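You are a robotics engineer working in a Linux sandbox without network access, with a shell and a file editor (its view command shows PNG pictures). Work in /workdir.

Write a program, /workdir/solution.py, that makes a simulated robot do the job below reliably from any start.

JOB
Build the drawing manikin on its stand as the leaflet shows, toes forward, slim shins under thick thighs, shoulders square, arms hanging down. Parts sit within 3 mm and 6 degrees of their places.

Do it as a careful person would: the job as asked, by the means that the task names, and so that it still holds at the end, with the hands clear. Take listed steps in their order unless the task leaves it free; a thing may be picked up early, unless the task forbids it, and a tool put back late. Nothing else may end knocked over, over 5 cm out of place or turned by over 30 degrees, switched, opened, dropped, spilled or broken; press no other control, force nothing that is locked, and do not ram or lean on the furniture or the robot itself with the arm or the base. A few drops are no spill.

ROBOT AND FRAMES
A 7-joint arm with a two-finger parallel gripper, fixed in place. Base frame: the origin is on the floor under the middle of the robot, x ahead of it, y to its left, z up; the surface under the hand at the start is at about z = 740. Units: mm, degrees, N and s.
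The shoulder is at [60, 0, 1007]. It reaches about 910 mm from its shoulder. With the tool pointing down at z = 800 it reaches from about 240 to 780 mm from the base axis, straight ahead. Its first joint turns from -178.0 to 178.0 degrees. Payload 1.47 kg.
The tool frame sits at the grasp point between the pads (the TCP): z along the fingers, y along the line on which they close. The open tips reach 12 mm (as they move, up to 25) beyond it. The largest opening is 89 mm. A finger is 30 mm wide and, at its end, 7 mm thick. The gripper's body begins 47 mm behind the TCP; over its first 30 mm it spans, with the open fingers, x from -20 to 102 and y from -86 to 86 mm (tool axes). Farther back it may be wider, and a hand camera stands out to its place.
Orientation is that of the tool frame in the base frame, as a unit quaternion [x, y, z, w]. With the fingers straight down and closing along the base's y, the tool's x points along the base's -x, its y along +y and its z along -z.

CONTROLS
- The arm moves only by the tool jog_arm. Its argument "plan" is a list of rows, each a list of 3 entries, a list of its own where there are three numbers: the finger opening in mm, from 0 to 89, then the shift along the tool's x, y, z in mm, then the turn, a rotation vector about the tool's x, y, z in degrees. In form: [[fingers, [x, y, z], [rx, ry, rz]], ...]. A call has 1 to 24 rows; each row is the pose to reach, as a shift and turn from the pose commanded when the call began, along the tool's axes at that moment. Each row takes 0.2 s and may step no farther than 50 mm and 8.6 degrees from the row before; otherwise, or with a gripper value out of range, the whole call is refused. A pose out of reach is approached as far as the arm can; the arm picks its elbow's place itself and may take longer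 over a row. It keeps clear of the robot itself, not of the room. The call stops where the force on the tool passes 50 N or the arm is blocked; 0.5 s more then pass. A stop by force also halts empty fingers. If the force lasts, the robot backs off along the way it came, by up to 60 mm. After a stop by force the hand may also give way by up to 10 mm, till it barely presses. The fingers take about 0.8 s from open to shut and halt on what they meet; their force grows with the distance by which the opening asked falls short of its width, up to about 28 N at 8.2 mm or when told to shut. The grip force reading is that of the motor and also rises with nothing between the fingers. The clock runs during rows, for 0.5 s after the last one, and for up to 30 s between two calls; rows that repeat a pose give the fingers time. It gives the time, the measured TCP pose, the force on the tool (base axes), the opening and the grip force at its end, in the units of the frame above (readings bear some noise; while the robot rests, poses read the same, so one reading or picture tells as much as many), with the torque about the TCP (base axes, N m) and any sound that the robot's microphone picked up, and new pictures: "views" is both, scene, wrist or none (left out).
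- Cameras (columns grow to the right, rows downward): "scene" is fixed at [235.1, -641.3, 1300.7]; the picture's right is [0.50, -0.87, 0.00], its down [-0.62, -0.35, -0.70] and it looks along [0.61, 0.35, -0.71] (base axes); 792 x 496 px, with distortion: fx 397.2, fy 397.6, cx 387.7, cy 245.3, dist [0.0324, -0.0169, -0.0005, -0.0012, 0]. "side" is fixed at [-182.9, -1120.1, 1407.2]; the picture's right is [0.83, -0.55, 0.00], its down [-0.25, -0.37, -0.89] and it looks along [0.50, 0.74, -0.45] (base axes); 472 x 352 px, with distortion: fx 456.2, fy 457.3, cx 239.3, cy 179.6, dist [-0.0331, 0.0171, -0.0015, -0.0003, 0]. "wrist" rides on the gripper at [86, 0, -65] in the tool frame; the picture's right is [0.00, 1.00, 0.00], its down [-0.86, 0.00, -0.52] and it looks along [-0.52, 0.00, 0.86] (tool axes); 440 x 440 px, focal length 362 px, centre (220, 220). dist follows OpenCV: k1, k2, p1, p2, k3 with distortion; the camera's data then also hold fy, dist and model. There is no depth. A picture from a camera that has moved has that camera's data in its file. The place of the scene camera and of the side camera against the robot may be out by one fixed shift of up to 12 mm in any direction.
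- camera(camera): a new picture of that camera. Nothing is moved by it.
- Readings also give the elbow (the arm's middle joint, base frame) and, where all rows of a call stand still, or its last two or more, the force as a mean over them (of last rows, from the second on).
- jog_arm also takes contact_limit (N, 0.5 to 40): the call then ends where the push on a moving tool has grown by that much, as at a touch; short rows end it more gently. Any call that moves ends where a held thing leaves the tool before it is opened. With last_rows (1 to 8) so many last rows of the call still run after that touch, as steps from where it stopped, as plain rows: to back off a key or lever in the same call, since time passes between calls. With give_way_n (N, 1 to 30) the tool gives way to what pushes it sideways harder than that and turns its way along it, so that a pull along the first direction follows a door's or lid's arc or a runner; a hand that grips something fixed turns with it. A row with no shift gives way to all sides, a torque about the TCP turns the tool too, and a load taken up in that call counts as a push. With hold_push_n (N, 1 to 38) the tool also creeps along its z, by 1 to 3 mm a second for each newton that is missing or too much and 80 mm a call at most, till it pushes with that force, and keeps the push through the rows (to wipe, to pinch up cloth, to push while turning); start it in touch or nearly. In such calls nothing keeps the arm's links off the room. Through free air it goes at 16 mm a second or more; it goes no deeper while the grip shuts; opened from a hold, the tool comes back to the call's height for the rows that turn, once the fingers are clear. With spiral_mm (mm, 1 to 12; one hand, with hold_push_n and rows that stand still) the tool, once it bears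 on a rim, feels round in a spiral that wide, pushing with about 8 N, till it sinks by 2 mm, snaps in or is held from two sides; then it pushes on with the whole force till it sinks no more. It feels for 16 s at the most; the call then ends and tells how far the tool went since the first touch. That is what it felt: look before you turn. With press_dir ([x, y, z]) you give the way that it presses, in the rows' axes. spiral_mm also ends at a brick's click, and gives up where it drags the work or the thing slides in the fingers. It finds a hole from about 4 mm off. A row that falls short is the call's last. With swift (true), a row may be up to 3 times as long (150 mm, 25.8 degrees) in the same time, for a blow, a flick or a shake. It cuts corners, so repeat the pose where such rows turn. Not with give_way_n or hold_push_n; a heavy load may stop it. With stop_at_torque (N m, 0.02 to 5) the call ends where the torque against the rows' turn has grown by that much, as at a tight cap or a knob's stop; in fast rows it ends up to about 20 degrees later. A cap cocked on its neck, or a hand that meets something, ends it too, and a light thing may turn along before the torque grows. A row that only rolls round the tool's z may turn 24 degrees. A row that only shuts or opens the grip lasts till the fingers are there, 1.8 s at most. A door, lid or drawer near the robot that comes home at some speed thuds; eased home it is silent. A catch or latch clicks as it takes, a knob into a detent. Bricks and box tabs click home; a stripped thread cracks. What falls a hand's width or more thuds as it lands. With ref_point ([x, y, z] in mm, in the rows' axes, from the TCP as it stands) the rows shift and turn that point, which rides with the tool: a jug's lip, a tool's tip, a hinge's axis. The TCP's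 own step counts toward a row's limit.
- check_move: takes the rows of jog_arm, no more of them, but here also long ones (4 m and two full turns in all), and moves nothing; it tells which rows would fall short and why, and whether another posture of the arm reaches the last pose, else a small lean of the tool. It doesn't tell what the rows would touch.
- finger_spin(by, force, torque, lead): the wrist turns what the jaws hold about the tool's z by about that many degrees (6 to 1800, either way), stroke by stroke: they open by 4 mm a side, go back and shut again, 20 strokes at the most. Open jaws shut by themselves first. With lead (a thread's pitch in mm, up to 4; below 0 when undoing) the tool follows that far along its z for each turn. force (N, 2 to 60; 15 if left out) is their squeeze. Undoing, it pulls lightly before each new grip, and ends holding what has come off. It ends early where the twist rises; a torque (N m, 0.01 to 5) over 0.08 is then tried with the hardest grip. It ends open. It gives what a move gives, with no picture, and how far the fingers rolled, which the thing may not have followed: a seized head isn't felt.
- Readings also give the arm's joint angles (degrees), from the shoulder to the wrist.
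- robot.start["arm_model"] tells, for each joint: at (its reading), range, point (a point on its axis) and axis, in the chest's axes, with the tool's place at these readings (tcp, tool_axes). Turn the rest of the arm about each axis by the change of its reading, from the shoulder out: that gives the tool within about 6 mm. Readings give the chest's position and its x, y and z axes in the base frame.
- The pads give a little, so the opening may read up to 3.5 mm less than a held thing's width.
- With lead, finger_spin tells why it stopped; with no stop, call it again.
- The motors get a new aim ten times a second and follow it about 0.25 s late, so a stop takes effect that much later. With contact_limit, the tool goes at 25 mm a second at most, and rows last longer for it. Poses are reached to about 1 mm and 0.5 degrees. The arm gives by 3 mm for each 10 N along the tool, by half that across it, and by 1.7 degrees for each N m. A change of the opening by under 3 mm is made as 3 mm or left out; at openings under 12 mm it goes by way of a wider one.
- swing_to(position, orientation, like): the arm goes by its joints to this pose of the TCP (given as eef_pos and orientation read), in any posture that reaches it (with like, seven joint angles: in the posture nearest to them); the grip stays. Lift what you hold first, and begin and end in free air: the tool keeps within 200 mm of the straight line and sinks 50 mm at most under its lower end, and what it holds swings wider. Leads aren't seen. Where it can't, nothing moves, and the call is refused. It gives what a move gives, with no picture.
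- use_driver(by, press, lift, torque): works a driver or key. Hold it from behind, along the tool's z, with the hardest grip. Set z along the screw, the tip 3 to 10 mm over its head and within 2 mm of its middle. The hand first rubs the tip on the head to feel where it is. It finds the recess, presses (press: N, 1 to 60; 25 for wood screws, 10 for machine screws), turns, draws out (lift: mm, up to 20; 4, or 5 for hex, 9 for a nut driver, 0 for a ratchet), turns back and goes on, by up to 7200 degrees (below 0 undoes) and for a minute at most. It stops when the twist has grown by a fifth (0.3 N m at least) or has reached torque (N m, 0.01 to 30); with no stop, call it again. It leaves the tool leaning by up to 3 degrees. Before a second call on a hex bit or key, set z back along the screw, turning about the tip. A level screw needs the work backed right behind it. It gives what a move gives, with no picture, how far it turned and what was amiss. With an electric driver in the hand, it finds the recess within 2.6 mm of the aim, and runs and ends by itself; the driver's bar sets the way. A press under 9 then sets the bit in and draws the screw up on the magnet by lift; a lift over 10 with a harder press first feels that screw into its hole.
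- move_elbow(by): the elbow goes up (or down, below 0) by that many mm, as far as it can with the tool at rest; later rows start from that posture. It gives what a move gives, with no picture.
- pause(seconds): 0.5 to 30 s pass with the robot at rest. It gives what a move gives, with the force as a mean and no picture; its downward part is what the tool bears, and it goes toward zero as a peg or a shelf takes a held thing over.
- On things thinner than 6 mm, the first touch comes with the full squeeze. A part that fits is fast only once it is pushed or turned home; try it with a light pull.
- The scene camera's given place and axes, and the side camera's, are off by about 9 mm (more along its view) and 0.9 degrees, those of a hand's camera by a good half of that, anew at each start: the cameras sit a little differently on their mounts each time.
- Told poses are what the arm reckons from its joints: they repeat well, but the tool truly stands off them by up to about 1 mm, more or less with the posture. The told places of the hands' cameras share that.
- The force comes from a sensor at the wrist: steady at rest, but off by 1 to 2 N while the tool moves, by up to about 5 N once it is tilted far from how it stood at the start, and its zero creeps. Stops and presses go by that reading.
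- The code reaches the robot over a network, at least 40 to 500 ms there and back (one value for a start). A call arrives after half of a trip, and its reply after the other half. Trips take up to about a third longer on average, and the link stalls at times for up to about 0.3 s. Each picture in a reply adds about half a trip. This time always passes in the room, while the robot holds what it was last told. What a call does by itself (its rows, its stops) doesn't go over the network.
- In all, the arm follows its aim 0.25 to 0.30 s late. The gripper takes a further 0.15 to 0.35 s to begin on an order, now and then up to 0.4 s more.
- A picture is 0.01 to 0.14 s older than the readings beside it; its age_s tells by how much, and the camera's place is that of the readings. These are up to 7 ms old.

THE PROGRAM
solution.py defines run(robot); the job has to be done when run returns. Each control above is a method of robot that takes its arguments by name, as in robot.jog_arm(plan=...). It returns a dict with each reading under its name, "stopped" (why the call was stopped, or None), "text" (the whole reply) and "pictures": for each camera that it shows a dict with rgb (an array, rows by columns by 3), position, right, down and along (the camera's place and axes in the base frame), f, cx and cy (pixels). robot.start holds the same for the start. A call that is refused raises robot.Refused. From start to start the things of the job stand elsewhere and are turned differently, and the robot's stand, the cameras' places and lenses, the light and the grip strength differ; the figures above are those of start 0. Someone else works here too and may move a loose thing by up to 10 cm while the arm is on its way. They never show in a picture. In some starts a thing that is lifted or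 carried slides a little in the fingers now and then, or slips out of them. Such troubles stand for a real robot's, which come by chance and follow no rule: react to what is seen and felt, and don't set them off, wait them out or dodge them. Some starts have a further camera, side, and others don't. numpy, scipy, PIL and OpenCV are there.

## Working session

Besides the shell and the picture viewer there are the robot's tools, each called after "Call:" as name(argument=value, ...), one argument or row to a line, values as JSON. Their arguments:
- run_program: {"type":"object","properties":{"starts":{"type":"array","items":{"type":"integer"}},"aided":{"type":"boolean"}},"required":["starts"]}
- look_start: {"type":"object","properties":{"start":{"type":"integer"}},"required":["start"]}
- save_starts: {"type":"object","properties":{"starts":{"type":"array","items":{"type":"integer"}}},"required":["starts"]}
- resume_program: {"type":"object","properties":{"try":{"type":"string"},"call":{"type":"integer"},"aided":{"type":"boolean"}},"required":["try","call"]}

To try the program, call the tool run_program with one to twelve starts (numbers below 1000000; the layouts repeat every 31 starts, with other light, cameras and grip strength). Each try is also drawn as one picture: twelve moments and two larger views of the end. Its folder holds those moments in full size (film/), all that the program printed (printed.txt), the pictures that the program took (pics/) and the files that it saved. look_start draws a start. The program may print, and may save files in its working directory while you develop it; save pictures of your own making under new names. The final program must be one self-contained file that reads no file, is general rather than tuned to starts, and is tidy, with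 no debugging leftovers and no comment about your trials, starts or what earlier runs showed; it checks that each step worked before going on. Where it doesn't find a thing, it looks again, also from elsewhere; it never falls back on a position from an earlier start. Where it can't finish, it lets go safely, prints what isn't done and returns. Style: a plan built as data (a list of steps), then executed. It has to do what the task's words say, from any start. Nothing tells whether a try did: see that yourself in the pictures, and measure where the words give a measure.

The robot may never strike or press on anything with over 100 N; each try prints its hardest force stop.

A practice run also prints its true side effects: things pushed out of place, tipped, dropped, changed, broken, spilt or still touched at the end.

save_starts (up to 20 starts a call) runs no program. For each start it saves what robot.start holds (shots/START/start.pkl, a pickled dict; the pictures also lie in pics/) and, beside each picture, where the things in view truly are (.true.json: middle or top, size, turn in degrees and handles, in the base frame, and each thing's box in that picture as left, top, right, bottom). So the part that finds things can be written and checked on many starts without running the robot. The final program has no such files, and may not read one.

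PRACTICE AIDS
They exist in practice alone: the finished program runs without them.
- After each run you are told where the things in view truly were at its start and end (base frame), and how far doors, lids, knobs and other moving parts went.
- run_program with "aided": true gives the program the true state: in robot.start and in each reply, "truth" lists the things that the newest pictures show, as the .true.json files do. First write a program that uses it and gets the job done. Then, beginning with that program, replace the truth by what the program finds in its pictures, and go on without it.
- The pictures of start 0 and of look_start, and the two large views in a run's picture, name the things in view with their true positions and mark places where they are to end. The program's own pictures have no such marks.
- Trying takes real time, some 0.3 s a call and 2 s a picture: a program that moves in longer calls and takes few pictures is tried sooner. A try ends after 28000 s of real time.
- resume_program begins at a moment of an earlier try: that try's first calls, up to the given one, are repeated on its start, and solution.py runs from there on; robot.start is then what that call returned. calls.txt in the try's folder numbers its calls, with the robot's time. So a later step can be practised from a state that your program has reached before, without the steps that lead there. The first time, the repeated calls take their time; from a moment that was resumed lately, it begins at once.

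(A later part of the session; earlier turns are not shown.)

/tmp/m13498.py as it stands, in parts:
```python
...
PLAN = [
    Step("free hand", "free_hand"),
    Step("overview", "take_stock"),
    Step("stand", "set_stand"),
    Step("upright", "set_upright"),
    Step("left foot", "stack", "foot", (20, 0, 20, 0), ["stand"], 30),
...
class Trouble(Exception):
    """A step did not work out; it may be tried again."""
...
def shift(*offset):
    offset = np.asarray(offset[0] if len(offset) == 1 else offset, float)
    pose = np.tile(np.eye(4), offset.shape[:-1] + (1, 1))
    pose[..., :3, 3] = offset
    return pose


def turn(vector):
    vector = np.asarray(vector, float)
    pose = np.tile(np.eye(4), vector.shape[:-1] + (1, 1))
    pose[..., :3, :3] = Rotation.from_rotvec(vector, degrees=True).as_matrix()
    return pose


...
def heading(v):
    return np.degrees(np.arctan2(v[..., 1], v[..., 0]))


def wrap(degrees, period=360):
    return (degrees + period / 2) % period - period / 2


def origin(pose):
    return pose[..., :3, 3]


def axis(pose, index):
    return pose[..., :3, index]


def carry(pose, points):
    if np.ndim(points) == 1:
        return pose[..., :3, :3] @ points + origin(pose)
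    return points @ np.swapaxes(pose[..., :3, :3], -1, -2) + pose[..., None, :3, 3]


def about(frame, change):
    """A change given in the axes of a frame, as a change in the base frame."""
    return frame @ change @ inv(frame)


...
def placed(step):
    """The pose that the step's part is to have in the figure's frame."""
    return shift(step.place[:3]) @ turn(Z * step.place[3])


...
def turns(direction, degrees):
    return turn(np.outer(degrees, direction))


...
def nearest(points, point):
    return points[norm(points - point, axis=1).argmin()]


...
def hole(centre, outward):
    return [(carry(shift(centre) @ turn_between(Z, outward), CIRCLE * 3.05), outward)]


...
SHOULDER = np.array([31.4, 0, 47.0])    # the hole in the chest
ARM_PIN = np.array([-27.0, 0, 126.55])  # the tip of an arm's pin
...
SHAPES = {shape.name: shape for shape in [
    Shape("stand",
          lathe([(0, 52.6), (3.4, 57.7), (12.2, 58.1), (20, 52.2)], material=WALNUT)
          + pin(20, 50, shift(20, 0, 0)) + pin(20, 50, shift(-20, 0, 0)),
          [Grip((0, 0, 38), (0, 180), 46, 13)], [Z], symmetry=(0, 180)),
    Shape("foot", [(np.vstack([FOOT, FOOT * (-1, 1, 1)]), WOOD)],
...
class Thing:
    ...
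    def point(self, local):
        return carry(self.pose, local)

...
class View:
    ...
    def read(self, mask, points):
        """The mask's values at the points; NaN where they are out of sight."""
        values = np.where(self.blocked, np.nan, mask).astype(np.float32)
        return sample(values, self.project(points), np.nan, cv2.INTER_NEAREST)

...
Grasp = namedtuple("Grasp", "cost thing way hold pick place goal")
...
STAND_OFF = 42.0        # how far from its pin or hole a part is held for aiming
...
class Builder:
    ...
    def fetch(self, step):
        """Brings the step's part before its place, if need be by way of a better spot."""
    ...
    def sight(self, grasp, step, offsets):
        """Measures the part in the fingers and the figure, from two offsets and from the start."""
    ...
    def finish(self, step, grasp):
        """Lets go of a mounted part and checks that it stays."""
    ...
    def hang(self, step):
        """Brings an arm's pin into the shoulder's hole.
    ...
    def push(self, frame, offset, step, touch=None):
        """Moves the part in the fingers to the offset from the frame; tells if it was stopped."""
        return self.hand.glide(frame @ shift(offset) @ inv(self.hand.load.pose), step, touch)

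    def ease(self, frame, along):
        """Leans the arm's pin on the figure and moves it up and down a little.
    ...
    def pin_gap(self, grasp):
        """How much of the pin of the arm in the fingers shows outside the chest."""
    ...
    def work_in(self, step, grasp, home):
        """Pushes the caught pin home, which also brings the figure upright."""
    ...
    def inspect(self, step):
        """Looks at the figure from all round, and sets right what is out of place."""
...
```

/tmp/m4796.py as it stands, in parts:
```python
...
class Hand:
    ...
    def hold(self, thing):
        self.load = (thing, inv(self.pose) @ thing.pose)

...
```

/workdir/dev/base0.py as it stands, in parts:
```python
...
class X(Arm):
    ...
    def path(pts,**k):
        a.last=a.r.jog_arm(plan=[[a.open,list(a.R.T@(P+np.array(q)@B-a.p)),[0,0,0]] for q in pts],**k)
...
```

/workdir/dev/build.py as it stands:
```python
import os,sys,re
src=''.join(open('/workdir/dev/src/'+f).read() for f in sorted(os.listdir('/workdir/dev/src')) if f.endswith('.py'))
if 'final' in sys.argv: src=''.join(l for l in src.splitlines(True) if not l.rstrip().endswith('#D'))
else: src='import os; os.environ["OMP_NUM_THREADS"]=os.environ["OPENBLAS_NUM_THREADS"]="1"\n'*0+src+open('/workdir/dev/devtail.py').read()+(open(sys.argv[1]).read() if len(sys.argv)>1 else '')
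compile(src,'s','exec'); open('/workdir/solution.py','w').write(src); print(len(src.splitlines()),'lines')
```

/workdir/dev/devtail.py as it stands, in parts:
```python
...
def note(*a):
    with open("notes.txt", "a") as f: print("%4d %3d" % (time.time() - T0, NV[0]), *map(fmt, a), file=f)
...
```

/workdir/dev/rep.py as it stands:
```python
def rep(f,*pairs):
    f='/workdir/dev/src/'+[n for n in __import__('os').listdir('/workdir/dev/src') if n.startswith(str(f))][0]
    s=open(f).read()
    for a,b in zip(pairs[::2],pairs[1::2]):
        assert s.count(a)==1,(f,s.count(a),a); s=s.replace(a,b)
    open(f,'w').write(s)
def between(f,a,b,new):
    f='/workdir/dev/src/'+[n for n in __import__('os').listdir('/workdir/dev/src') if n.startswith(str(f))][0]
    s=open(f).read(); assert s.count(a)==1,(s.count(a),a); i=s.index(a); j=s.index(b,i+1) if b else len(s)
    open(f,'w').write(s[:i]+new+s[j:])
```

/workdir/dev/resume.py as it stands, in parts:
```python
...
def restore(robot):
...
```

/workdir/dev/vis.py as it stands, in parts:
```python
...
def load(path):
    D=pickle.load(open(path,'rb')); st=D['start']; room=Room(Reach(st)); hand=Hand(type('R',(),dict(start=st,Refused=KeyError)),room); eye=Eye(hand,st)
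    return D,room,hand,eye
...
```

View /tmp/a.png

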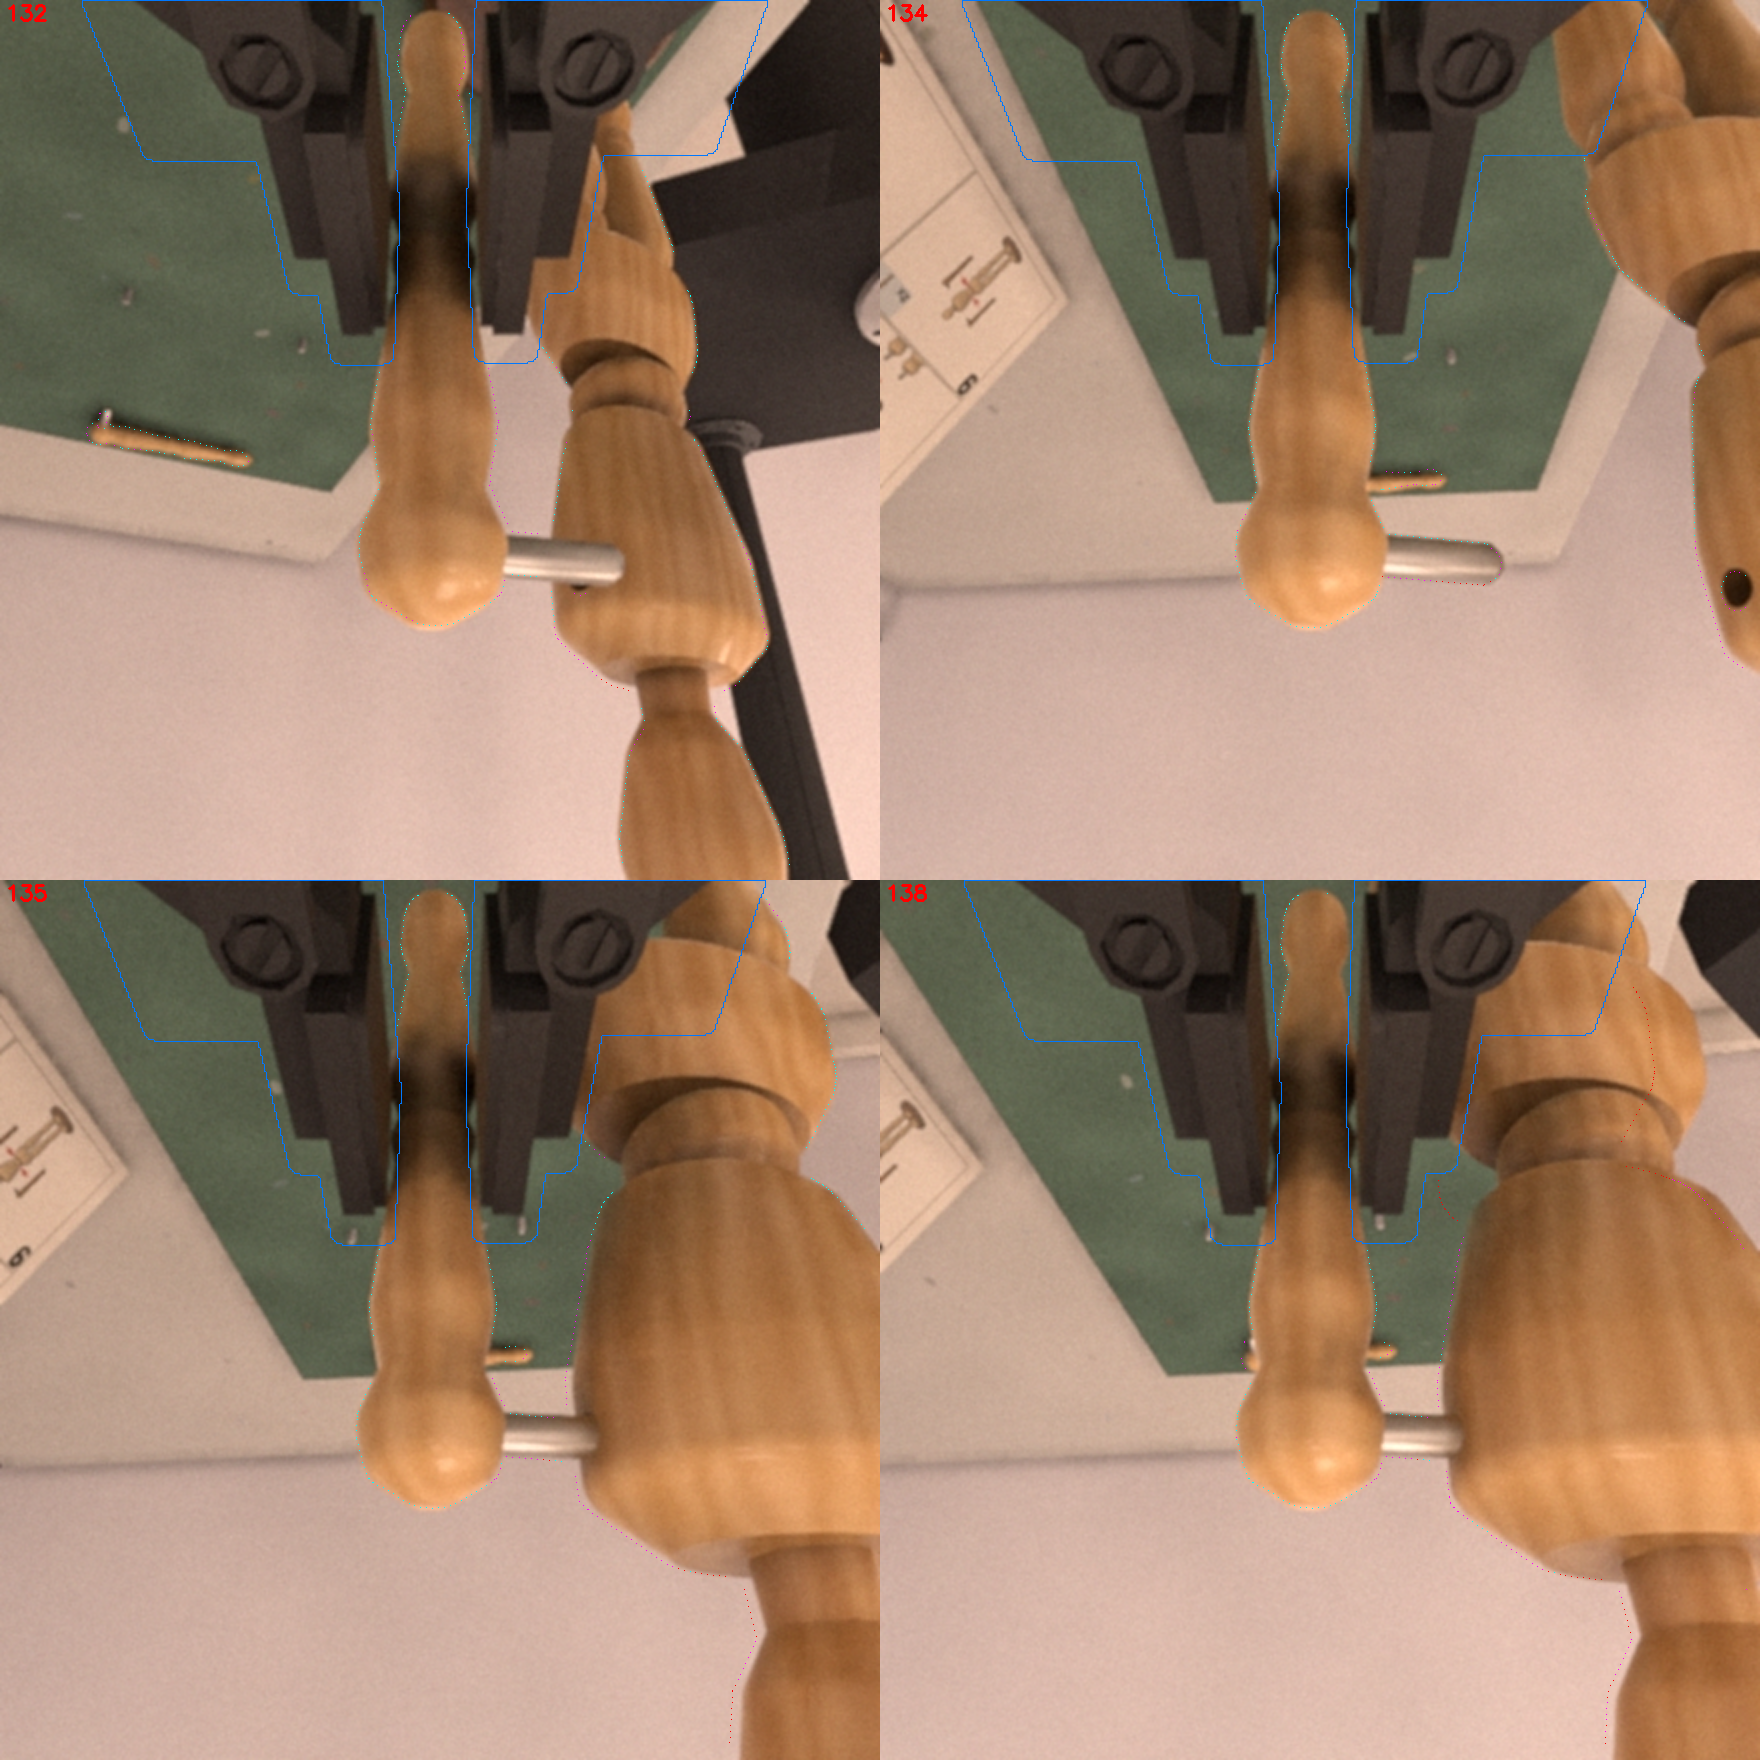

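```bash
cd /workdir/dev; cat > tmp/h6.py <<'E'
import sys; sys.path.insert(0,'/workdir/dev')
from rv import *
import re
rows=[]
for d in sorted(sum((glob.glob(f'/workdir/runs/{r}_*') for r in sys.argv[1:]),[])):
    L=open(d+'/notes.txt').readlines(); cur=None
    for l in L:
        w=l.split()
        if len(w)<3 or not w[1].isdigit(): continue
        if w[2]=='load' and w[3]=='arm': marks=float(w[-2])
        if w[2]=='sight' and 'chest' in l: ch=np.array(re.findall(r'\[([^\]]*)\]',l)[0].split(),float)
        if w[2]=='mouth': cur=dict(run=d[14:],n=int(w[1]),aside=float(w[3]),gaps=[],marks=marks,ch=ch,mouth=np.array(re.findall(r'\[([^\]]*)\]',l)[0].split(),float)); rows.append(cur)
        if w[2]=='gap': cur['gaps'].append(float(w[3]))
for r in rows:
    if not r['gaps']: continue
    out=[]
    for n in (r['n'],r['n']+1):
        D=pickle.load(open(f"/workdir/runs/{r['run']}/v/%03d.pkl"%n,'rb'))
        arm=[t for t in D['things'] if t[4]][0][1]; st=[t for t in D['things'] if t[3]=='stand'][0][1]
        c=carry(arm,SHAPES['arm'].box[0].mean(0))
        T=[t for t in D['truth'] if 'arm' in t['name'] and norm(np.array(t['centre'])-c)<15]
        out.append(wrap(T[0]['yaw']-heading(axis(arm,0)),180) if T else np.nan)
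    r['err']=out
for r in sorted((r for r in rows if r['gaps']),key=lambda r:(r['gaps'][-1]<2.3,len(r['gaps'])==2,r['run'])):
    if not (len(r['gaps'])==2 and r['gaps'][-1]<2.3): print(r['run'],r['n'],r['aside'],'err',np.round(r['err'],1),'marks',r['marks'],'chest yaw',r['ch'][5],'mouth y',r['mouth'][1],r['gaps'])
G=[r for r in rows if len(r['gaps'])==2 and r['gaps'][-1]<2.3]
E=np.array([r['err'] for r in G]); print(len(G),'good: err sd',np.nanstd(E,0),'quantiles',np.nanquantile(np.abs(E[:,0]),[.5,.9,1]),'marks',np.quantile([r['marks'] for r in G],[0,.1,.5,.9]))
E
OMP_NUM_THREADS=1 python tmp/h6.py 036 037 039 044
```

```text
036_start71 92 0.0 err [ 1.2 -0.5] marks 0.46 chest yaw -0.97 mouth y -0.58 [16.2]
036_start71 96 0.0 err [ 1.  -0.5] marks 0.46 chest yaw 0.1 mouth y 0.57 [15.4]
036_start71 100 1.5 err [ 0.8 -0.4] marks 0.5 chest yaw 1.68 mouth y 2.79 [14.2]
037_start1 209 0.0 err [-1.2 -1.1] marks 0.32 chest yaw -2.06 mouth y -0.7 [15.4]
037_start1 213 0.0 err [ 0.1 -0.2] marks 0.3 chest yaw -0.81 mouth y 0.05 [15.8]
037_start1 217 1.5 err [0.4 0.7] marks 0.68 chest yaw 0.2 mouth y 2.37 [15.0]
039_start106 80 0.0 err [2.2 1.7] marks 0.63 chest yaw -0.77 mouth y -0.68 [12.2, 4.2, 4.2, 4.2]
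039_start106 114 0.0 err [ 0.1 -0.9] marks 0.59 chest yaw 0.53 mouth y -1.34 [15.8]
039_start106 118 0.0 err [ 0.1 -0.8] marks 0.53 chest yaw -0.58 mouth y -1.8 [16.6]
044_start105 163 0.0 err [-1.1 -0.8] marks 0.63 chest yaw -0.45 mouth y 1.63 [15.8]
044_start121 134 0.0 err [2.3 6.2] marks 0.2 chest yaw 1.46 mouth y 0.66 [13.0, 12.2, 11.8, 11.8]
044_start121 183 0.0 err [-0.8 -0.6] marks 0.1 chest yaw -2.44 mouth y -0.72 [17.0]
044_start121 187 0.0 err [-0.4 -0.6] marks 0.06 chest yaw -1.3 mouth y -0.15 [15.0]
044_start121 191 1.5 err [-0.6 -0.8] marks 0.06 chest yaw 0.74 mouth y 2.62 [14.2]
044_start121 195 -1.5 err [-1.  -0.5] marks 0.06 chest yaw 1.79 mouth y 0.87 [14.6]
044_start121 199 2.8 err [-1.2 -0.7] marks 0.06 chest yaw 2.06 mouth y 5.75 [11.4, 15.8, 14.6, 14.6]
044_start121 226 0.0 err [-0.7 -0.5] marks 0.12 chest yaw 7.95 mouth y 3.81 [11.8, 10.2, 9.4, 8.6]
044_start123 130 0.0 err [-0.1 -0.9] marks 0.67 chest yaw -1.41 mouth y 1.05 [16.2]
044_start123 134 0.0 err [ 0.1 -0.8] marks 0.68 chest yaw -0.51 mouth y 1.5 [15.8]
044_start123 138 1.5 err [ 0.6 -0.7] marks 0.55 chest yaw 0.26 mouth y 3.22 [15.0]
039_start106 103 0.0 err [0.1 0.3] marks 0.64 chest yaw 0.73 mouth y -0.03 [12.2, 2.2, 0.2]
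039_start108 94 0.0 err [3.2 2.8] marks 0.54 chest yaw 0.59 mouth y 0.69 [11.8, 1.4, 1.4, 1.4]
88 good: err sd [0.95 0.9 ] quantiles [0.56 1.44 2.92] marks [0.   0.06 0.49 0.82]
```

```bash
cd /workdir/dev; cat >> tmp/h6.py <<'E'
print()
R=[]
for r in rows:
    if not r['gaps']: continue
    ld=lambda n:pickle.load(open(f"/workdir/runs/{r['run']}/v/%03d.pkl"%n,'rb'))
    D=ld(r['n']+1); arm=[t for t in D['things'] if t[4]][0][1]; chest=[t for t in D['things'] if t[3]=='chest'][0][1]
    s=np.sign(axis(arm,1)@axis(D['pose'],2)); y=axis(arm,1)*s
    T=[t for n in (r['n']-2,r['n']-1,r['n']) for t in ld(n)['truth'] if 'chest' in t['name']]
    c=carry(arm,SHAPES['arm'].box[0].mean(0)); A=[t for t in D['truth'] if 'arm' in t['name'] and norm(np.array(t['centre'])-c)<15]
    ec=np.array(T[0]['centre'])-carry(chest,SHAPES['chest'].box[0].mean(0)) if T else np.full(3,np.nan)
    ea=np.array(A[0]['centre'])-c if A else np.full(3,np.nan)
    R.append([ec@y,ea@y,ec[2],ea[2],r['gaps'][0]>14])
    if r['gaps'][0]>14 or r['aside']: print(r['run'],r['n'],'aside (depth)',r['aside']*s,'chest yaw %.1f'%(r['ch'][5]*s),'mouth %.2f'%((r['mouth'][1]-r['aside'])*s),np.round(R[-1][:4],1),r['gaps'])
R=np.array(R); print(np.nanmean(R,0),np.nanstd(R,0),np.isfinite(R).sum(0))
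E
OMP_NUM_THREADS=1 python tmp/h6.py 036 037 039 044 | sed -n '/^$/,$p'
```

```text
036_start71 92 aside (depth) -0.0 chest yaw 1.0 mouth 0.58 [ 0.1 -0.5  0.   0.7] [16.2]
036_start71 96 aside (depth) -0.0 chest yaw -0.1 mouth -0.57 [ 1.2 -0.9 -0.1  0.5] [15.4]
036_start71 100 aside (depth) -1.5 chest yaw -1.7 mouth -1.29 [ 1.1 -1.1  0.1  0.8] [14.2]
036_start71 104 aside (depth) 1.5 chest yaw -2.6 mouth -1.95 [ 1.2 -1.2  0.  -0.2] [13.0, 1.0]
037_start1 209 aside (depth) -0.0 chest yaw 2.1 mouth 0.70 [ 1.7 -1.2  0.5  0.6] [15.4]
037_start1 213 aside (depth) -0.0 chest yaw 0.8 mouth -0.05 [ 1.7 -0.6  0.5  0.3] [15.8]
037_start1 217 aside (depth) -1.5 chest yaw -0.2 mouth -0.87 [1.  0.1 0.4 0.6] [15.0]
037_start1 221 aside (depth) 1.5 chest yaw -1.6 mouth -1.30 [ 0.7 -0.3  0.3  0.3] [11.8, -0.6]
039_start106 114 aside (depth) -0.0 chest yaw -0.5 mouth 1.34 [-0.5  1.1  0.1 -1.1] [15.8]
039_start106 118 aside (depth) -0.0 chest yaw 0.6 mouth 1.80 [-0.4  1.  -0.  -1. ] [16.6]
039_start106 122 aside (depth) -1.5 chest yaw 1.6 mouth 1.89 [ 0.1  1.1 -0.3 -1. ] [11.4, 0.2]
044_start105 163 aside (depth) -0.0 chest yaw 0.5 mouth -1.63 [2.8 1.5 0.6 1. ] [15.8]
044_start121 183 aside (depth) -0.0 chest yaw 2.4 mouth 0.72 [ 0.9 -1.   0.9  1.5] [17.0]
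044_start121 187 aside (depth) -0.0 chest yaw 1.3 mouth 0.15 [ 1.2 -0.5  0.8  1.5] [15.0]
044_start121 191 aside (depth) -1.5 chest yaw -0.7 mouth -1.12 [ 0.9 -0.2  0.7  0.9] [14.2]
044_start121 195 aside (depth) 1.5 chest yaw -1.8 mouth -2.37 [ 1.6 -1.1  0.8  1.5] [14.6]
044_start121 199 aside (depth) -2.8 chest yaw -2.1 mouth -2.95 [ 2.  -0.3  0.8  1.5] [11.4, 15.8, 14.6, 14.6]
044_start123 130 aside (depth) -0.0 chest yaw 1.4 mouth -1.05 [ 1.6 -0.4  0.3  1. ] [16.2]
044_start123 134 aside (depth) -0.0 chest yaw 0.5 mouth -1.50 [1.6 0.2 0.7 0.9] [15.8]
044_start123 138 aside (depth) -1.5 chest yaw -0.3 mouth -1.72 [ 2.3 -0.1  0.5  0.4] [15.0]
044_start123 142 aside (depth) 1.5 chest yaw -1.6 mouth -2.38 [ 1.3 -0.6  0.6  0.3] [12.2, 1.0]
[0.8  0.06 0.29 0.01 0.15] [0.96 0.78 0.38 0.67 0.35] [110 110 110 110 110]
```

```bash
cd /workdir/dev; cat > tmp/e1.py <<'E'
import sys; sys.path.insert(0,'/workdir/dev')
from rep import *
between(6,'''    def hang(''','''    def push(''','''    def hang(self, step):
        """Brings an arm's pin into the shoulder's hole.

        The figure yields to the pin without a force to feel, so the camera has to tell
        whether the pin is in. It sees least well how far off the hole is, and takes it for
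        a little too near; a pin that misses turns the chest, which tells on which side.
        """
        grasp = self.fetch(step)
        goal, inward = grasp.goal, np.cross(Z, -grasp.hold[0, :3])
        offsets = shift(15, 0, -10) @ turns(inward, (32, 24, 16, 8, 0))
        aside, mouths = 0.5 * grasp.hold[1, 2], []
        for _ in range(5):
            self.sight(grasp, step, offsets)
            holes = self.scout.parts["chest"].point(SHOULDER * [(1, 1, 1), (-1, 1, 1)])
            mouths.append(carry(inv(goal), nearest(holes, origin(goal))) - ARM_PIN)
            aside -= np.clip(2.2 * (mouths[-1] - mouths[-2:][0])[1], -1.4, 1.4)
            entry, home = goal @ shift(mouths[-1] + Y * aside), goal @ shift(mouths[-1] * Z)
            note("mouth", aside, origin(inv(goal) @ entry))  #D
            self.way_out = axis(goal, 0) * (step.depth + STAND_OFF)
            self.push(entry, (5, 0, 0), 8)
            note("before", origin(inv(entry) @ grasp.thing.pose))  #D
            self.ease(entry, -6)
            if self.pin_gap(grasp) < step.depth - 3 and self.work_in(step, grasp, home):
                return self.finish(step, grasp)
            self.push(entry, (5, 0, 0), 1)
            self.push(entry, (STAND_OFF, 0, 0), 10)
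            self.way_out = 0 * Z
        raise Trouble(f"the {step.name} does not find its hole")

''')
between(6,'''    def ease(''','''    def pin_gap(''','''    def ease(self, frame, along, asides=(0,)):
        """Leans the arm's pin on the figure and moves it up and down a little.

        Whenever the pin comes in line with the hole, the figure's weight slides it farther on.
        """
        self.push(frame, (along, 0, 0), 1.2)
        for aside, rise in product(asides, (1.6, -1.2, 1, 0)):
            self.push(frame, (along, aside, rise), 0.35, touch=3)

''')
between(6,'''    def work_in(''','''    def inspect(''','''    def work_in(self, step, grasp, home):
        """Pushes the pin home, which also brings the figure upright; tells if it was caught."""
        self.ease(home, 4)
        along, asides = -0.3, [0]
        for past, allowed in ((3, 1.3), (4, 1.3), (5, 2.3), (7, 2.3)):
            self.ease(home, -past, asides)
            self.push(home, (along, 0, 0), 1)
            gap = self.pin_gap(grasp)
            if not allowed < gap < step.depth - 3:
                return gap <= allowed
            along, asides = max(along - gap, -2.5), np.multiply((1, -1, 0), min(gap / 2, 3.5))
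        raise Trouble(f"the {step.name} does not go home")

''')
E
python tmp/e1.py; cat > tmp/cont3.py <<'E'
def run(robot):
    b = restore(robot); step = [s for s in PLAN if s.name == "left arm"][0]
    thing = b.hand.load.thing; goal = b.room.stand.pose @ placed(step)
    grasp = Grasp(0, thing, None, inv(b.hand.load.pose), None, None, goal)
    print(b.work_in(step, grasp, goal @ shift(0,0,-0.8))); b.finish(step, grasp)
    print(open("notes.txt").read())
E
python resume.py 044_121 135 tmp/cont3.py;  grep -v " patch \| plain \| filled \| ease \| final " ../runs/044_start123/notes.txt | cut -c1-150 | sed -n '/STEP left thigh/,/STEP right thigh/p' | head -90
```

```text
2142 lines
try 044_start121 call 654
 875  56 STEP left thigh
 893  57 take thigh 5.81 0 [ -0.    -0.    65.75 -46.59 173.87   0.  ] [-0.8  -0.03 -0.  ] 1.00 139.00
 901  57 width 28.40 [ 0.25  0.41 -0.25]
 919  58 load thigh [-2.38 -0.27 -1.5   1.3   1.75 -0.03] 0.97 0.50 78.00
 925  59 load thigh [-2.44 -0.27 -1.46  1.2   1.79 -0.03] 0.99 0.50 81.00
 932  60 load thigh [-2.39 -0.22 -1.46  1.23  1.8  -0.22] 0.93 0.50 58.00
 933  60 sight 3 ((left shin [-0.75 -0.96  0.04 -0.08  0.09 -0.82] 1.00 74.00))
 933  60 pins [ 0.42 -0.96 14.04] 0.00
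 944  60 peck [0. 0.] [-0.29 -0.56 -2.39]
 954  60 peck [0. 0.] [ 0.   -0.11 -6.29]
 964  60 seat 4 [-0.38  1.12 -2.05  0.05  0.19  0.01]
 969  61 load thigh [-4.92  0.29 -0.52  0.26  0.1  -0.21] 0.79 0.50 27.00
 969  61 seated [ 3.82  5.   -2.83  2.07 -1.15 -0.01]
 980  62 load thigh [-2.39 -0.27 -1.51  1.36  1.75 -0.02] 0.96 0.50 76.00
 985  63 load thigh [-2.4  -0.25 -1.51  1.27  1.75 -0.11] 0.97 0.50 79.00
 990  64 load thigh [-2.4  -0.26 -1.48  1.21  1.8  -0.11] 0.94 0.50 58.00
 991  64 sight 3 ((left shin [-0.93 -0.89  0.15 -0.18 -0.12 -0.57] 1.00 77.00))
 991  64 pins [-0.01 -1.27 14.15] 0.00
1003  64 peck [0. 0.] [ 0.09  0.34 -6.08]
1014  64 seat 4 [-0.38  0.4  -2.04 -0.16  0.19  0.06]
1019  65 load thigh [-4.94  0.27 -0.52  0.27  0.14 -0.19] 0.81 0.50 26.00
1019  65 seated [ 2.38  3.56 -3.01  1.48 -0.78  0.13]
1031  66 load thigh [-2.41 -0.31 -1.5   1.33  1.78 -0.02] 0.95 0.50 75.00
1037  67 load thigh [-2.44 -0.23 -1.5   1.34  1.8  -0.19] 0.96 0.50 77.00
1042  68 load thigh [-2.39 -0.24 -1.46  1.28  1.8  -0.22] 0.91 0.50 56.00
1042  68 sight 3 ((left shin [-0.88 -0.96  0.07 -0.08  0.11 -1.11] 0.98 68.00))
1042  68 pins [ 0.38 -1.04 14.07] 0.00
1056  68 peck [0. 0.] [-0.34 -0.43 -2.62]
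1066  68 peck [0. 0.] [ 0.27  0.66 -6.02]
1080  68 seat 4 [-0.07  1.91 -2.05  0.    0.04  0.33]
1085  69 load thigh [-4.94  0.29 -0.55  0.39  0.11 -0.15] 0.79 0.50 27.00
1085  69 seated [ 2.75  5.06 -2.85  1.62 -0.98  0.24]
1092  69 TROUBLE the left thigh does not go on its pin
1092  69 STEP free hand
1098  70 load thigh [-2.41 -0.26 -1.48  1.39  1.79 -0.19] 0.92 0.50 64.00
1130  70 STEP overview
1280  84 stock [ 1.    0.21  4.73  0.36 -0.21  0.43] [418.5  331.08 749.  ] [380.39 401.31 749.    -0.    -0.    29.92] () (stand left foot right foot
1280  84 STEP stand
1280  84 STEP upright
1280  84 STEP left thigh
1327  85 take thigh 4.27 0 [ -0.     0.    65.75  68.88 166.3   -0.  ] [-0.77  0.05  0.  ] 1.00 164.00
1337  85 width 28.40 [-0.    0.04  0.26]
1352  86 load thigh [ 0.14 -0.1  -0.01 -0.04  0.24 -0.1 ] 0.93 0.62 98.00
1359  87 load thigh [ 0.11 -0.08  0.03 -0.08  0.26  0.18] 0.89 0.62 90.00
1367  88 load thigh [ 0.07 -0.08 -0.   -0.1   0.22  0.03] 0.86 0.62 71.00
1367  88 sight 3 ((left shin [-0.42 -0.1   0.28 -0.14  0.07 -0.87] 1.00 79.00))
1367  88 pins [-0.25 -0.21 14.28] 0.00
1383  88 peck [0. 0.] [-0.3   0.14 -6.28]
1394  88 seat 4 [-0.02  0.17  0.09  0.02 -0.02 -0.02]
1404  89 load thigh [ 0.17 -0.1   0.01 -0.06  0.03  0.01] 0.66 0.62 32.00
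1404  89 seated [ 0.01  0.18  0.09 -0.14 -0.12  0.  ]
1428  90 after left thigh [ 0.44  0.3   0.11  0.17 -0.37  0.27] (0.28 0.41) 1.00 98.00
1428  90 STEP right thigh
```

Call:
resume_program(
  try="044_start121",
  call=654,
  aided=true,
)

```text
start 121: the program crashed; ended at 1255 s after 62 calls; force stops 0; side effects: manikin arm is still touched; picture: runs/045_start121/film.png
truly, at the start (base frame, mm): manikin stand middle [408.0, 216.0, 774.0], turned 139.0 degrees; manikin foot middle [516.0, 291.0, 757.0], turned -84.0 degrees; manikin shin middle [46.0, 456.0, 791.0], turned -63.0 degrees; manikin thigh middle [292.0, 306.0, 795.0], turned -109.0 degrees; manikin foot middle [335.0, 527.0, 757.0], turned 103.0 degrees; manikin shin middle [427.0, 47.0, 791.0], turned 65.0 degrees; manikin thigh middle [502.0, 384.0, 795.0], turned -26.0 degrees; manikin hips middle [285.0, 630.0, 783.0], turned 35.0 degrees; manikin waist ball middle [323.0, 420.0, 759.0], turned 121.0 degrees; manikin chest middle [661.0, 237.0, 787.0], turned 99.0 degrees; manikin head middle [701.0, 137.0, 775.0], turned 53.0 degrees; manikin arm middle [94.0, 614.0, 757.0], turned 134.0 degrees; manikin arm middle [629.0, 56.0, 757.0], turned -46.0 degrees; manikin work board middle [360.0, 334.0, 750.0], turned -46.0 degrees
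truly, at the end (base frame, mm): manikin stand middle [352.0, 215.0, 774.0], turned -155.0 degrees; manikin foot middle [339.0, 196.0, 777.0], turned 27.0 degrees; manikin shin middle [331.0, 205.0, 827.0], turned 150.0 degrees; manikin thigh middle [362.0, 220.0, 901.0], turned -168.0 degrees; manikin foot middle [375.0, 213.0, 777.0], turned 24.0 degrees; manikin shin middle [367.0, 223.0, 827.0], turned 159.0 degrees; manikin thigh middle [326.0, 203.0, 901.0], turned 171.0 degrees; manikin hips middle [341.0, 209.0, 967.0], turned -152.0 degrees; manikin waist ball middle [341.0, 209.0, 977.0], turned 0.0 degrees; manikin chest middle [342.0, 208.0, 1025.0], turned -152.0 degrees; manikin head middle [344.0, 207.0, 1076.0], turned 41.0 degrees; manikin arm middle [95.0, 612.0, 755.0], turned 134.0 degrees; manikin arm middle [379.0, 227.0, 976.0], turned 32.0 degrees; manikin work board middle [360.0, 334.0, 750.0], turned -46.0 degrees; manikin leaflet middle [619.0, 490.0, 873.0], turned -45.0 degrees
Traceback (most recent call last):
  File "solution.py", line 2141, in run
    print(b.work_in(step, grasp, goal @ shift(0,0,-0.8))); b.finish(step, grasp)
          ~~~~~~~~~^^^^^^^^^^^^^^^^^^^^^^^^^^^^^^^^^^^^^
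  File "solution.py", line 2057, in work_in
    raise Trouble(f"the {step.name} does not go home")
<run_path>.Trouble: the left arm does not go home
```

```bash
cd /workdir/dev; for s in 105 121; do grep -v " patch \| plain \| filled \| ease \| final " ../runs/044_start$s/notes.txt | cut -c1-150 | grep -B18 -A3 "did not stay on" ; grep -A24 "did not stay on" ../runs/044_start$s/notes.txt | grep "filled\|stock" | cut -c1-200; done; OMP_NUM_THREADS=1 python rv.py 044_123 58 60 61 89
```

```text
1359  71 seated [-0.86 -0.36  0.04  0.24 -0.09 -0.17]
1373  72 after left thigh [ 0.04 -0.53  0.03  0.01 -0.1  -0.54] (0.54 0.10) 1.00 109.00
1373  72 STEP right thigh
1384  73 take thigh 8.26 0 [ -0.     0.    65.75   0.   180.     0.  ] [-0.22 -0.25  0.  ] 0.99 152.00
1394  73 width 28.30 [0.09 0.21 0.15]
1420  74 load thigh [-1.77 -0.19 -0.26  2.   -0.76 -0.62] 0.97 -0.38 63.00
1444  75 load thigh [-1.64 -0.34 -0.29  1.69 -0.57 -0.35] 0.99 -0.38 63.00
1464  76 load thigh [-1.15 -0.4  -0.09  1.58 -0.2   0.13] 0.94 -0.44 24.00
1464  76 sight 3 ((right shin [-0.1  -0.08  0.35 -0.1  -0.2   0.7 ] 1.00 96.00))
1464  76 pins [-0.35  0.17 14.35] 0.00
1481  76 peck [0. 0.] [ 0.34 -0.15 -6.76]
1488  76 seat 4 [-0.31  0.14  7.58 -0.06 -0.04 -0.19]
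1496  77 load thigh [-0.84 -0.46 -0.04  1.64  0.04  0.06] 0.96 0.00 46.00
1496  77 seated [-0.73  0.    7.53 -0.12  0.2  -0.12]
1506  77 seat 6 [-0.81 -0.26  7.53 -0.    0.19 -0.12]
1514  78 load thigh [-0.83 -0.46 -0.03  1.65  0.05  0.17] 0.96 0.00 43.00
1514  78 seated [-1.81 -0.42  7.33 -0.01  0.2  -0.22]
1526  79 regrip [-0.84  2.   10.98  0.    0.04 -0.66] 0.00
1526  79 TROUBLE the right thigh did not stay on its pin
1526  79 STEP free hand
1531  79 STEP overview
1677  93 stock [-0.97  0.55  9.99  0.08 -0.67  0.55] [380.47 377.65 749.  ] [408.89 475.26 749.     0.     0.    14.23] () (stand left foot right foot
1657  93 filled left foot 0.99
1657  93 filled right foot 0.99
1657  93 filled left shin 0.96
1657  93 filled right shin 0.99
1657  93 filled left thigh 0.98
1657  93 filled right thigh 0.26
1677  93 stock [-0.97  0.55  9.99  0.08 -0.67  0.55] [380.47 377.65 749.  ] [408.89 475.26 749.     0.     0.    14.23] () (stand left foot right foot left shin right shin left thigh)
1023  69 peck [0.75 1.3 ] [ 0.47  0.73 -3.01]
1033  69 peck [-0.75 -1.3 ] [ 0.17 -0.12 -3.11]
1040  69 peck [-0.75  1.3 ] [-1.54  0.47 -1.71]
1050  69 peck [ 0.75 -1.3 ] [ 1.76 -0.98 -2.11]
1065  70 load shin [-4.72  0.15 -0.68 -0.46  0.42  0.64] 0.74 0.65 55.00
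1078  71 slid
1078  71 load shin [ 0. -0.  0. -0.  0. -0.] 0.77 0.60 60.00
1091  72 load shin [-0.14  0.36  0.02  0.77 -0.28 -1.13] 0.69 0.28 36.00
1092  72 sight 3 ((stand [0. 0. 0. 0. 0. 0.] 0.98 1081.00))
1092  72 pins [ 0.  0. 14.] 0.00
1105  72 peck [0. 0.] [-0.12 -0.05 -6.62]
1109  72 seat 4 [-0.63  0.06  6.34 -0.09  0.25 -0.06]
1118  73 load shin [-2.56  0.47 -0.2   0.7  -0.05 -1.71] 0.40 0.39 10.00
1118  73 seated [ 1.56 -0.33  6.58  0.    0.45  0.52]
1135  73 seat 6 [ 1.59 -0.54  6.39 -0.12 -0.    0.66]
1145  74 load shin [-1.44  0.48 -0.15  0.78 -0.08 -1.65] 0.30 0.46 9.00
1145  74 seated [ 1.77 -0.12  6.65 -0.3   0.05  0.45]
1160  75 regrip [ 0.08 -0.7   2.76  0.01 -0.    1.65] 0.03
1160  75 TROUBLE the right shin did not stay on its pin
1160  75 STEP free hand
1164  75 STEP overview
1281  89 stock [-2.18 -2.32 -7.24 -0.18  0.06  0.7 ] [361.14 333.17 749.  ] [352.16 214.74 749.    -0.     0.    24.96] () (stand left foot right foot
1260  89 filled left foot 1.00
1260  89 filled right foot 0.95
1260  89 filled left shin 0.98
1260  89 filled right shin 0.31
1261  89 filled left thigh 0.08
1281  89 stock [-2.18 -2.32 -7.24 -0.18  0.06  0.7 ] [361.14 333.17 749.  ] [352.16 214.74 749.    -0.     0.    24.96] () (stand left foot right foot left shin)
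```

View /tmp/a.png

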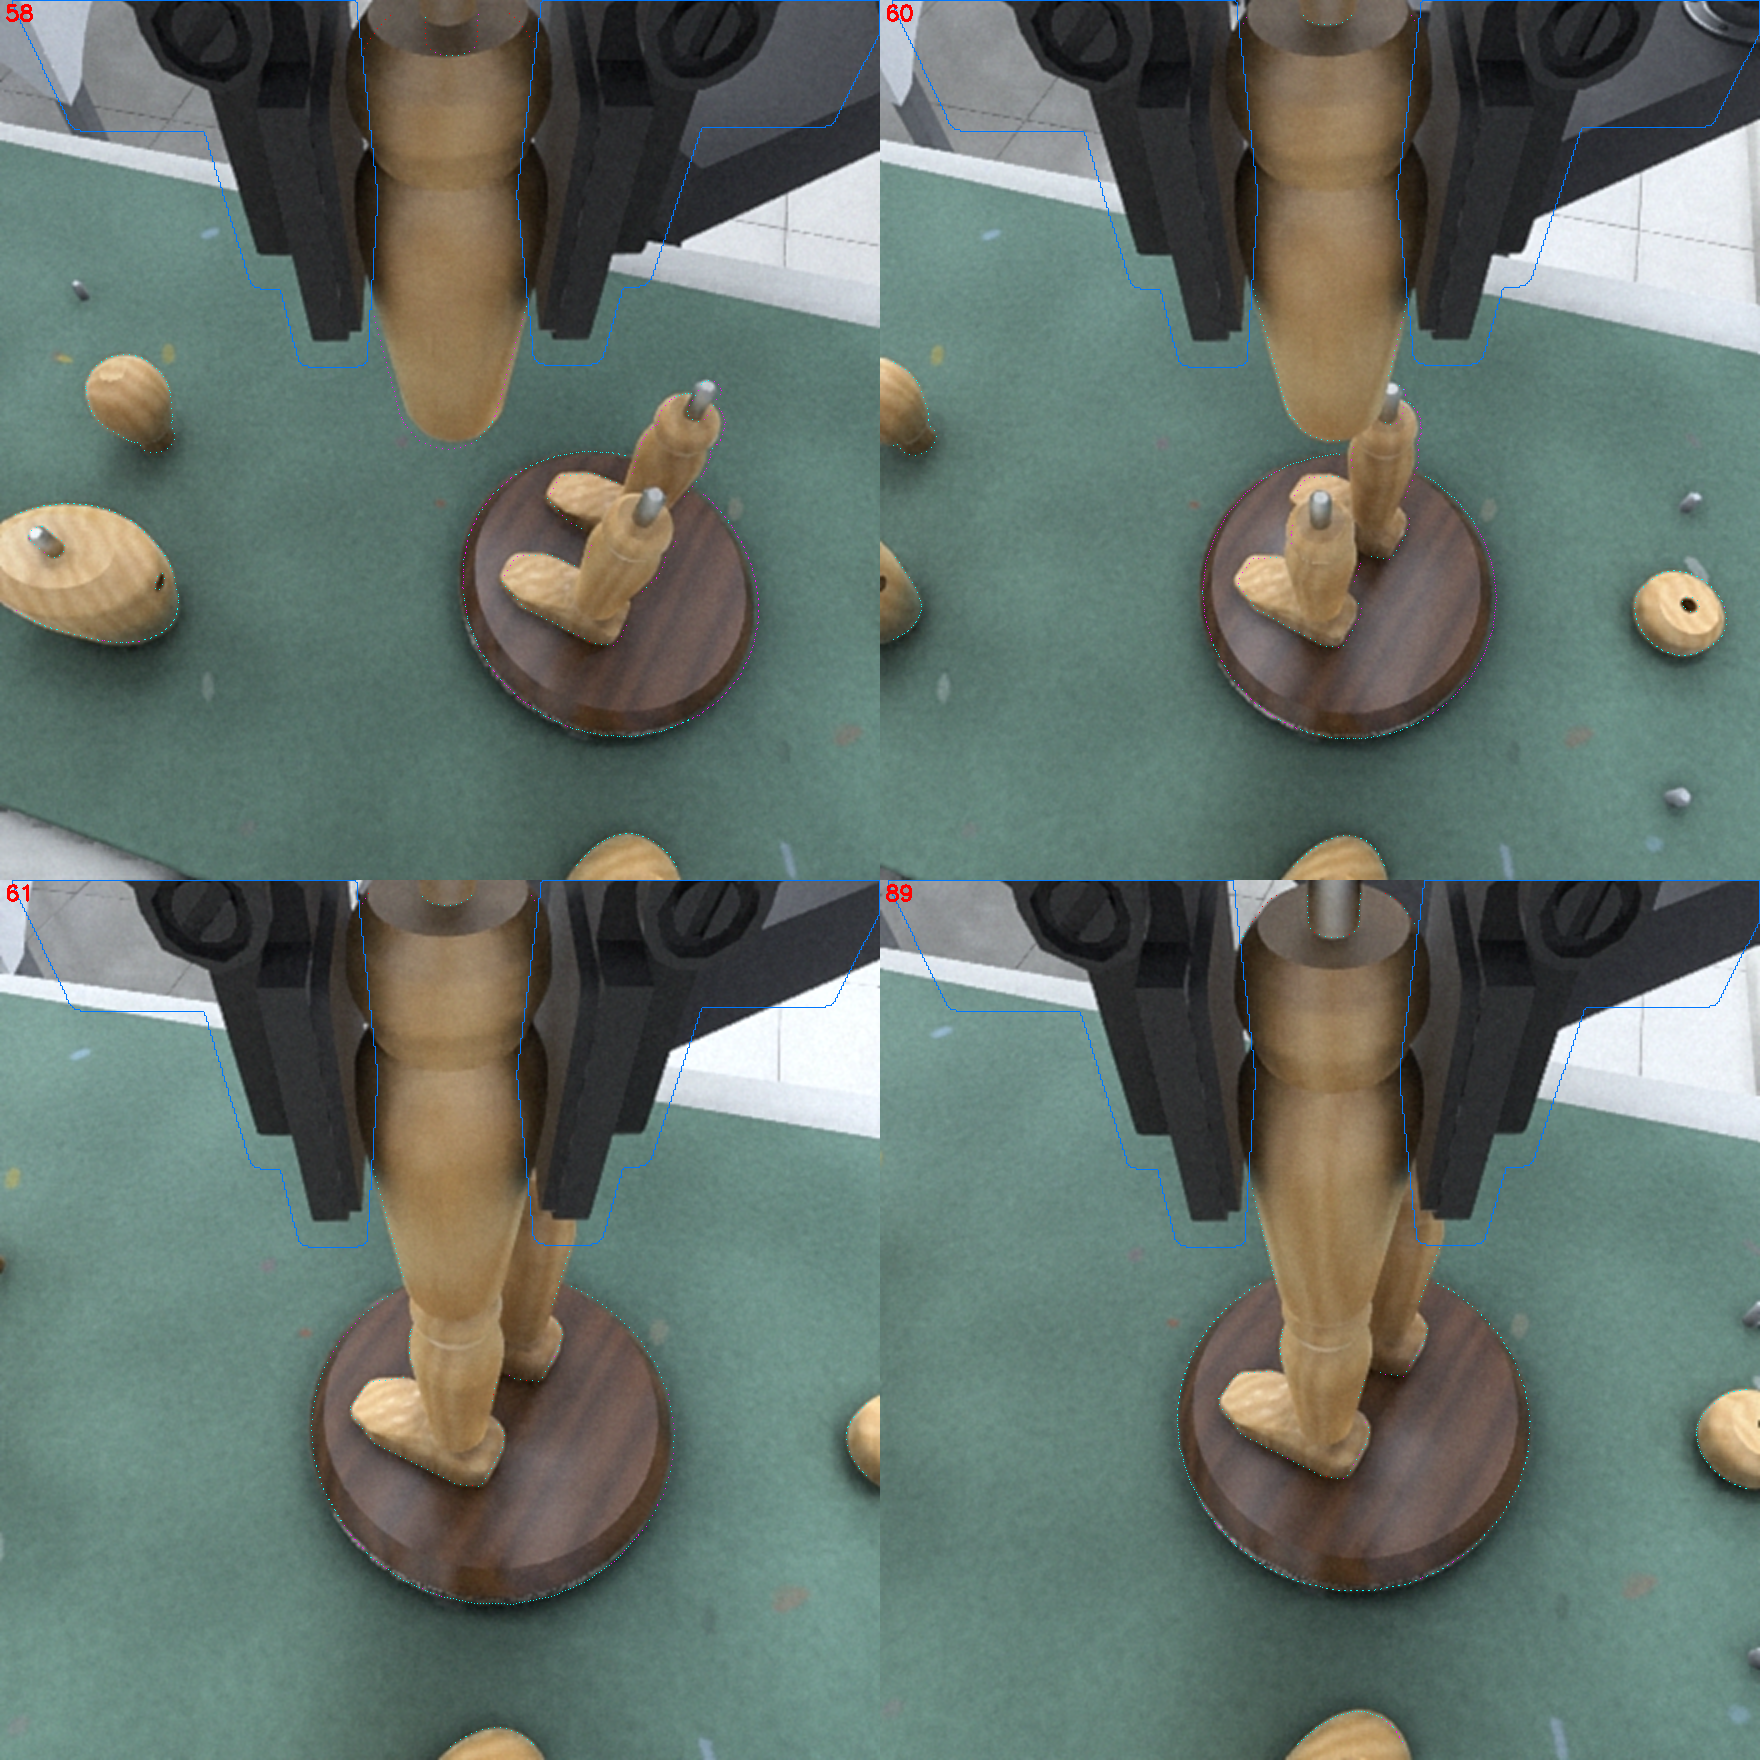

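```bash
cd /workdir/dev; cat ../runs/045_start121/notes.txt; cat > tmp/cont3.py <<'E'
def run(robot):
    b = restore(robot); step = [s for s in PLAN if s.name == "left arm"][0]
    thing = b.hand.load.thing; goal = b.room.stand.pose @ placed(step)
    grasp = Grasp(0, thing, None, inv(b.hand.load.pose), None, None, goal)
    home = goal @ shift(0,0,-0.8); gap = 13
    for k in range(4):
        b.ease(home, max(gap - 4, -3), (3, -3, 0) if k else [0])
        gap = b.pin_gap(grasp); print(k, gap)
        if gap < 1: break
    for yaw in (-6, -6, -6):
        if gap < 1: break
        b.ease(home @ about(shift(ARM_PIN * (0.8, 0, 1)), turn(Z * yaw)), max(gap - 6, -3))
        gap = b.pin_gap(grasp); print(yaw, gap)
E
python resume.py 044_121 135 tmp/cont3.py
```

```text
1883   1 gap 11.80
2018   2 gap 11.40
2152   3 gap 11.00
2291   4 gap 10.20
2149 lines
try 044_start121 call 654
```

Call:
resume_program(
  try="044_start121",
  call=654,
  aided=true,
)

```text
start 121: the program ran to its end; ended at 1274 s after 74 calls; force stops 0; side effects: manikin arm is still touched; picture: runs/046_start121/film.png
truly, at the start (base frame, mm): manikin stand middle [408.0, 216.0, 774.0], turned 139.0 degrees; manikin foot middle [516.0, 291.0, 757.0], turned -84.0 degrees; manikin shin middle [46.0, 456.0, 791.0], turned -63.0 degrees; manikin thigh middle [292.0, 306.0, 795.0], turned -109.0 degrees; manikin foot middle [335.0, 527.0, 757.0], turned 103.0 degrees; manikin shin middle [427.0, 47.0, 791.0], turned 65.0 degrees; manikin thigh middle [502.0, 384.0, 795.0], turned -26.0 degrees; manikin hips middle [285.0, 630.0, 783.0], turned 35.0 degrees; manikin waist ball middle [323.0, 420.0, 759.0], turned 121.0 degrees; manikin chest middle [661.0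, 237.0, 787.0], turned 99.0 degrees; manikin head middle [701.0, 137.0, 775.0], turned 53.0 degrees; manikin arm middle [94.0, 614.0, 757.0], turned 134.0 degrees; manikin arm middle [629.0, 56.0, 757.0], turned -46.0 degrees; manikin work board middle [360.0, 334.0, 750.0], turned -46.0 degrees
truly, at the end (base frame, mm): manikin stand middle [352.0, 215.0, 774.0], turned -155.0 degrees; manikin foot middle [340.0, 197.0, 777.0], turned 27.0 degrees; manikin shin middle [333.0, 207.0, 827.0], turned 147.0 degrees; manikin thigh middle [369.0, 222.0, 901.0], turned 176.0 degrees; manikin foot middle [375.0, 213.0, 777.0], turned 24.0 degrees; manikin shin middle [370.0, 223.0, 827.0], turned 148.0 degrees; manikin thigh middle [332.0, 206.0, 901.0], turned 169.0 degrees; manikin hips middle [350.0, 213.0, 967.0], turned -155.0 degrees; manikin waist ball middle [350.0, 213.0, 977.0], turned -5.0 degrees; manikin chest middle [350.0, 212.0, 1025.0], turned -154.0 degrees; manikin head middle [351.0, 212.0, 1075.0], turned 40.0 degrees; manikin arm middle [95.0, 612.0, 755.0], turned 134.0 degrees; manikin arm middle [380.0, 226.0, 975.0], turned 26.0 degrees; manikin work board middle [360.0, 334.0, 750.0], turned -46.0 degrees; manikin leaflet middle [619.0, 490.0, 873.0], turned -45.0 degrees
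0 12.19999999999999
1 9.799999999999974
2 7.399999999999985
3 4.599999999999996
-6 1.8000000000000251
-6 1.8000000000000103
-6 1.800000000000062
```

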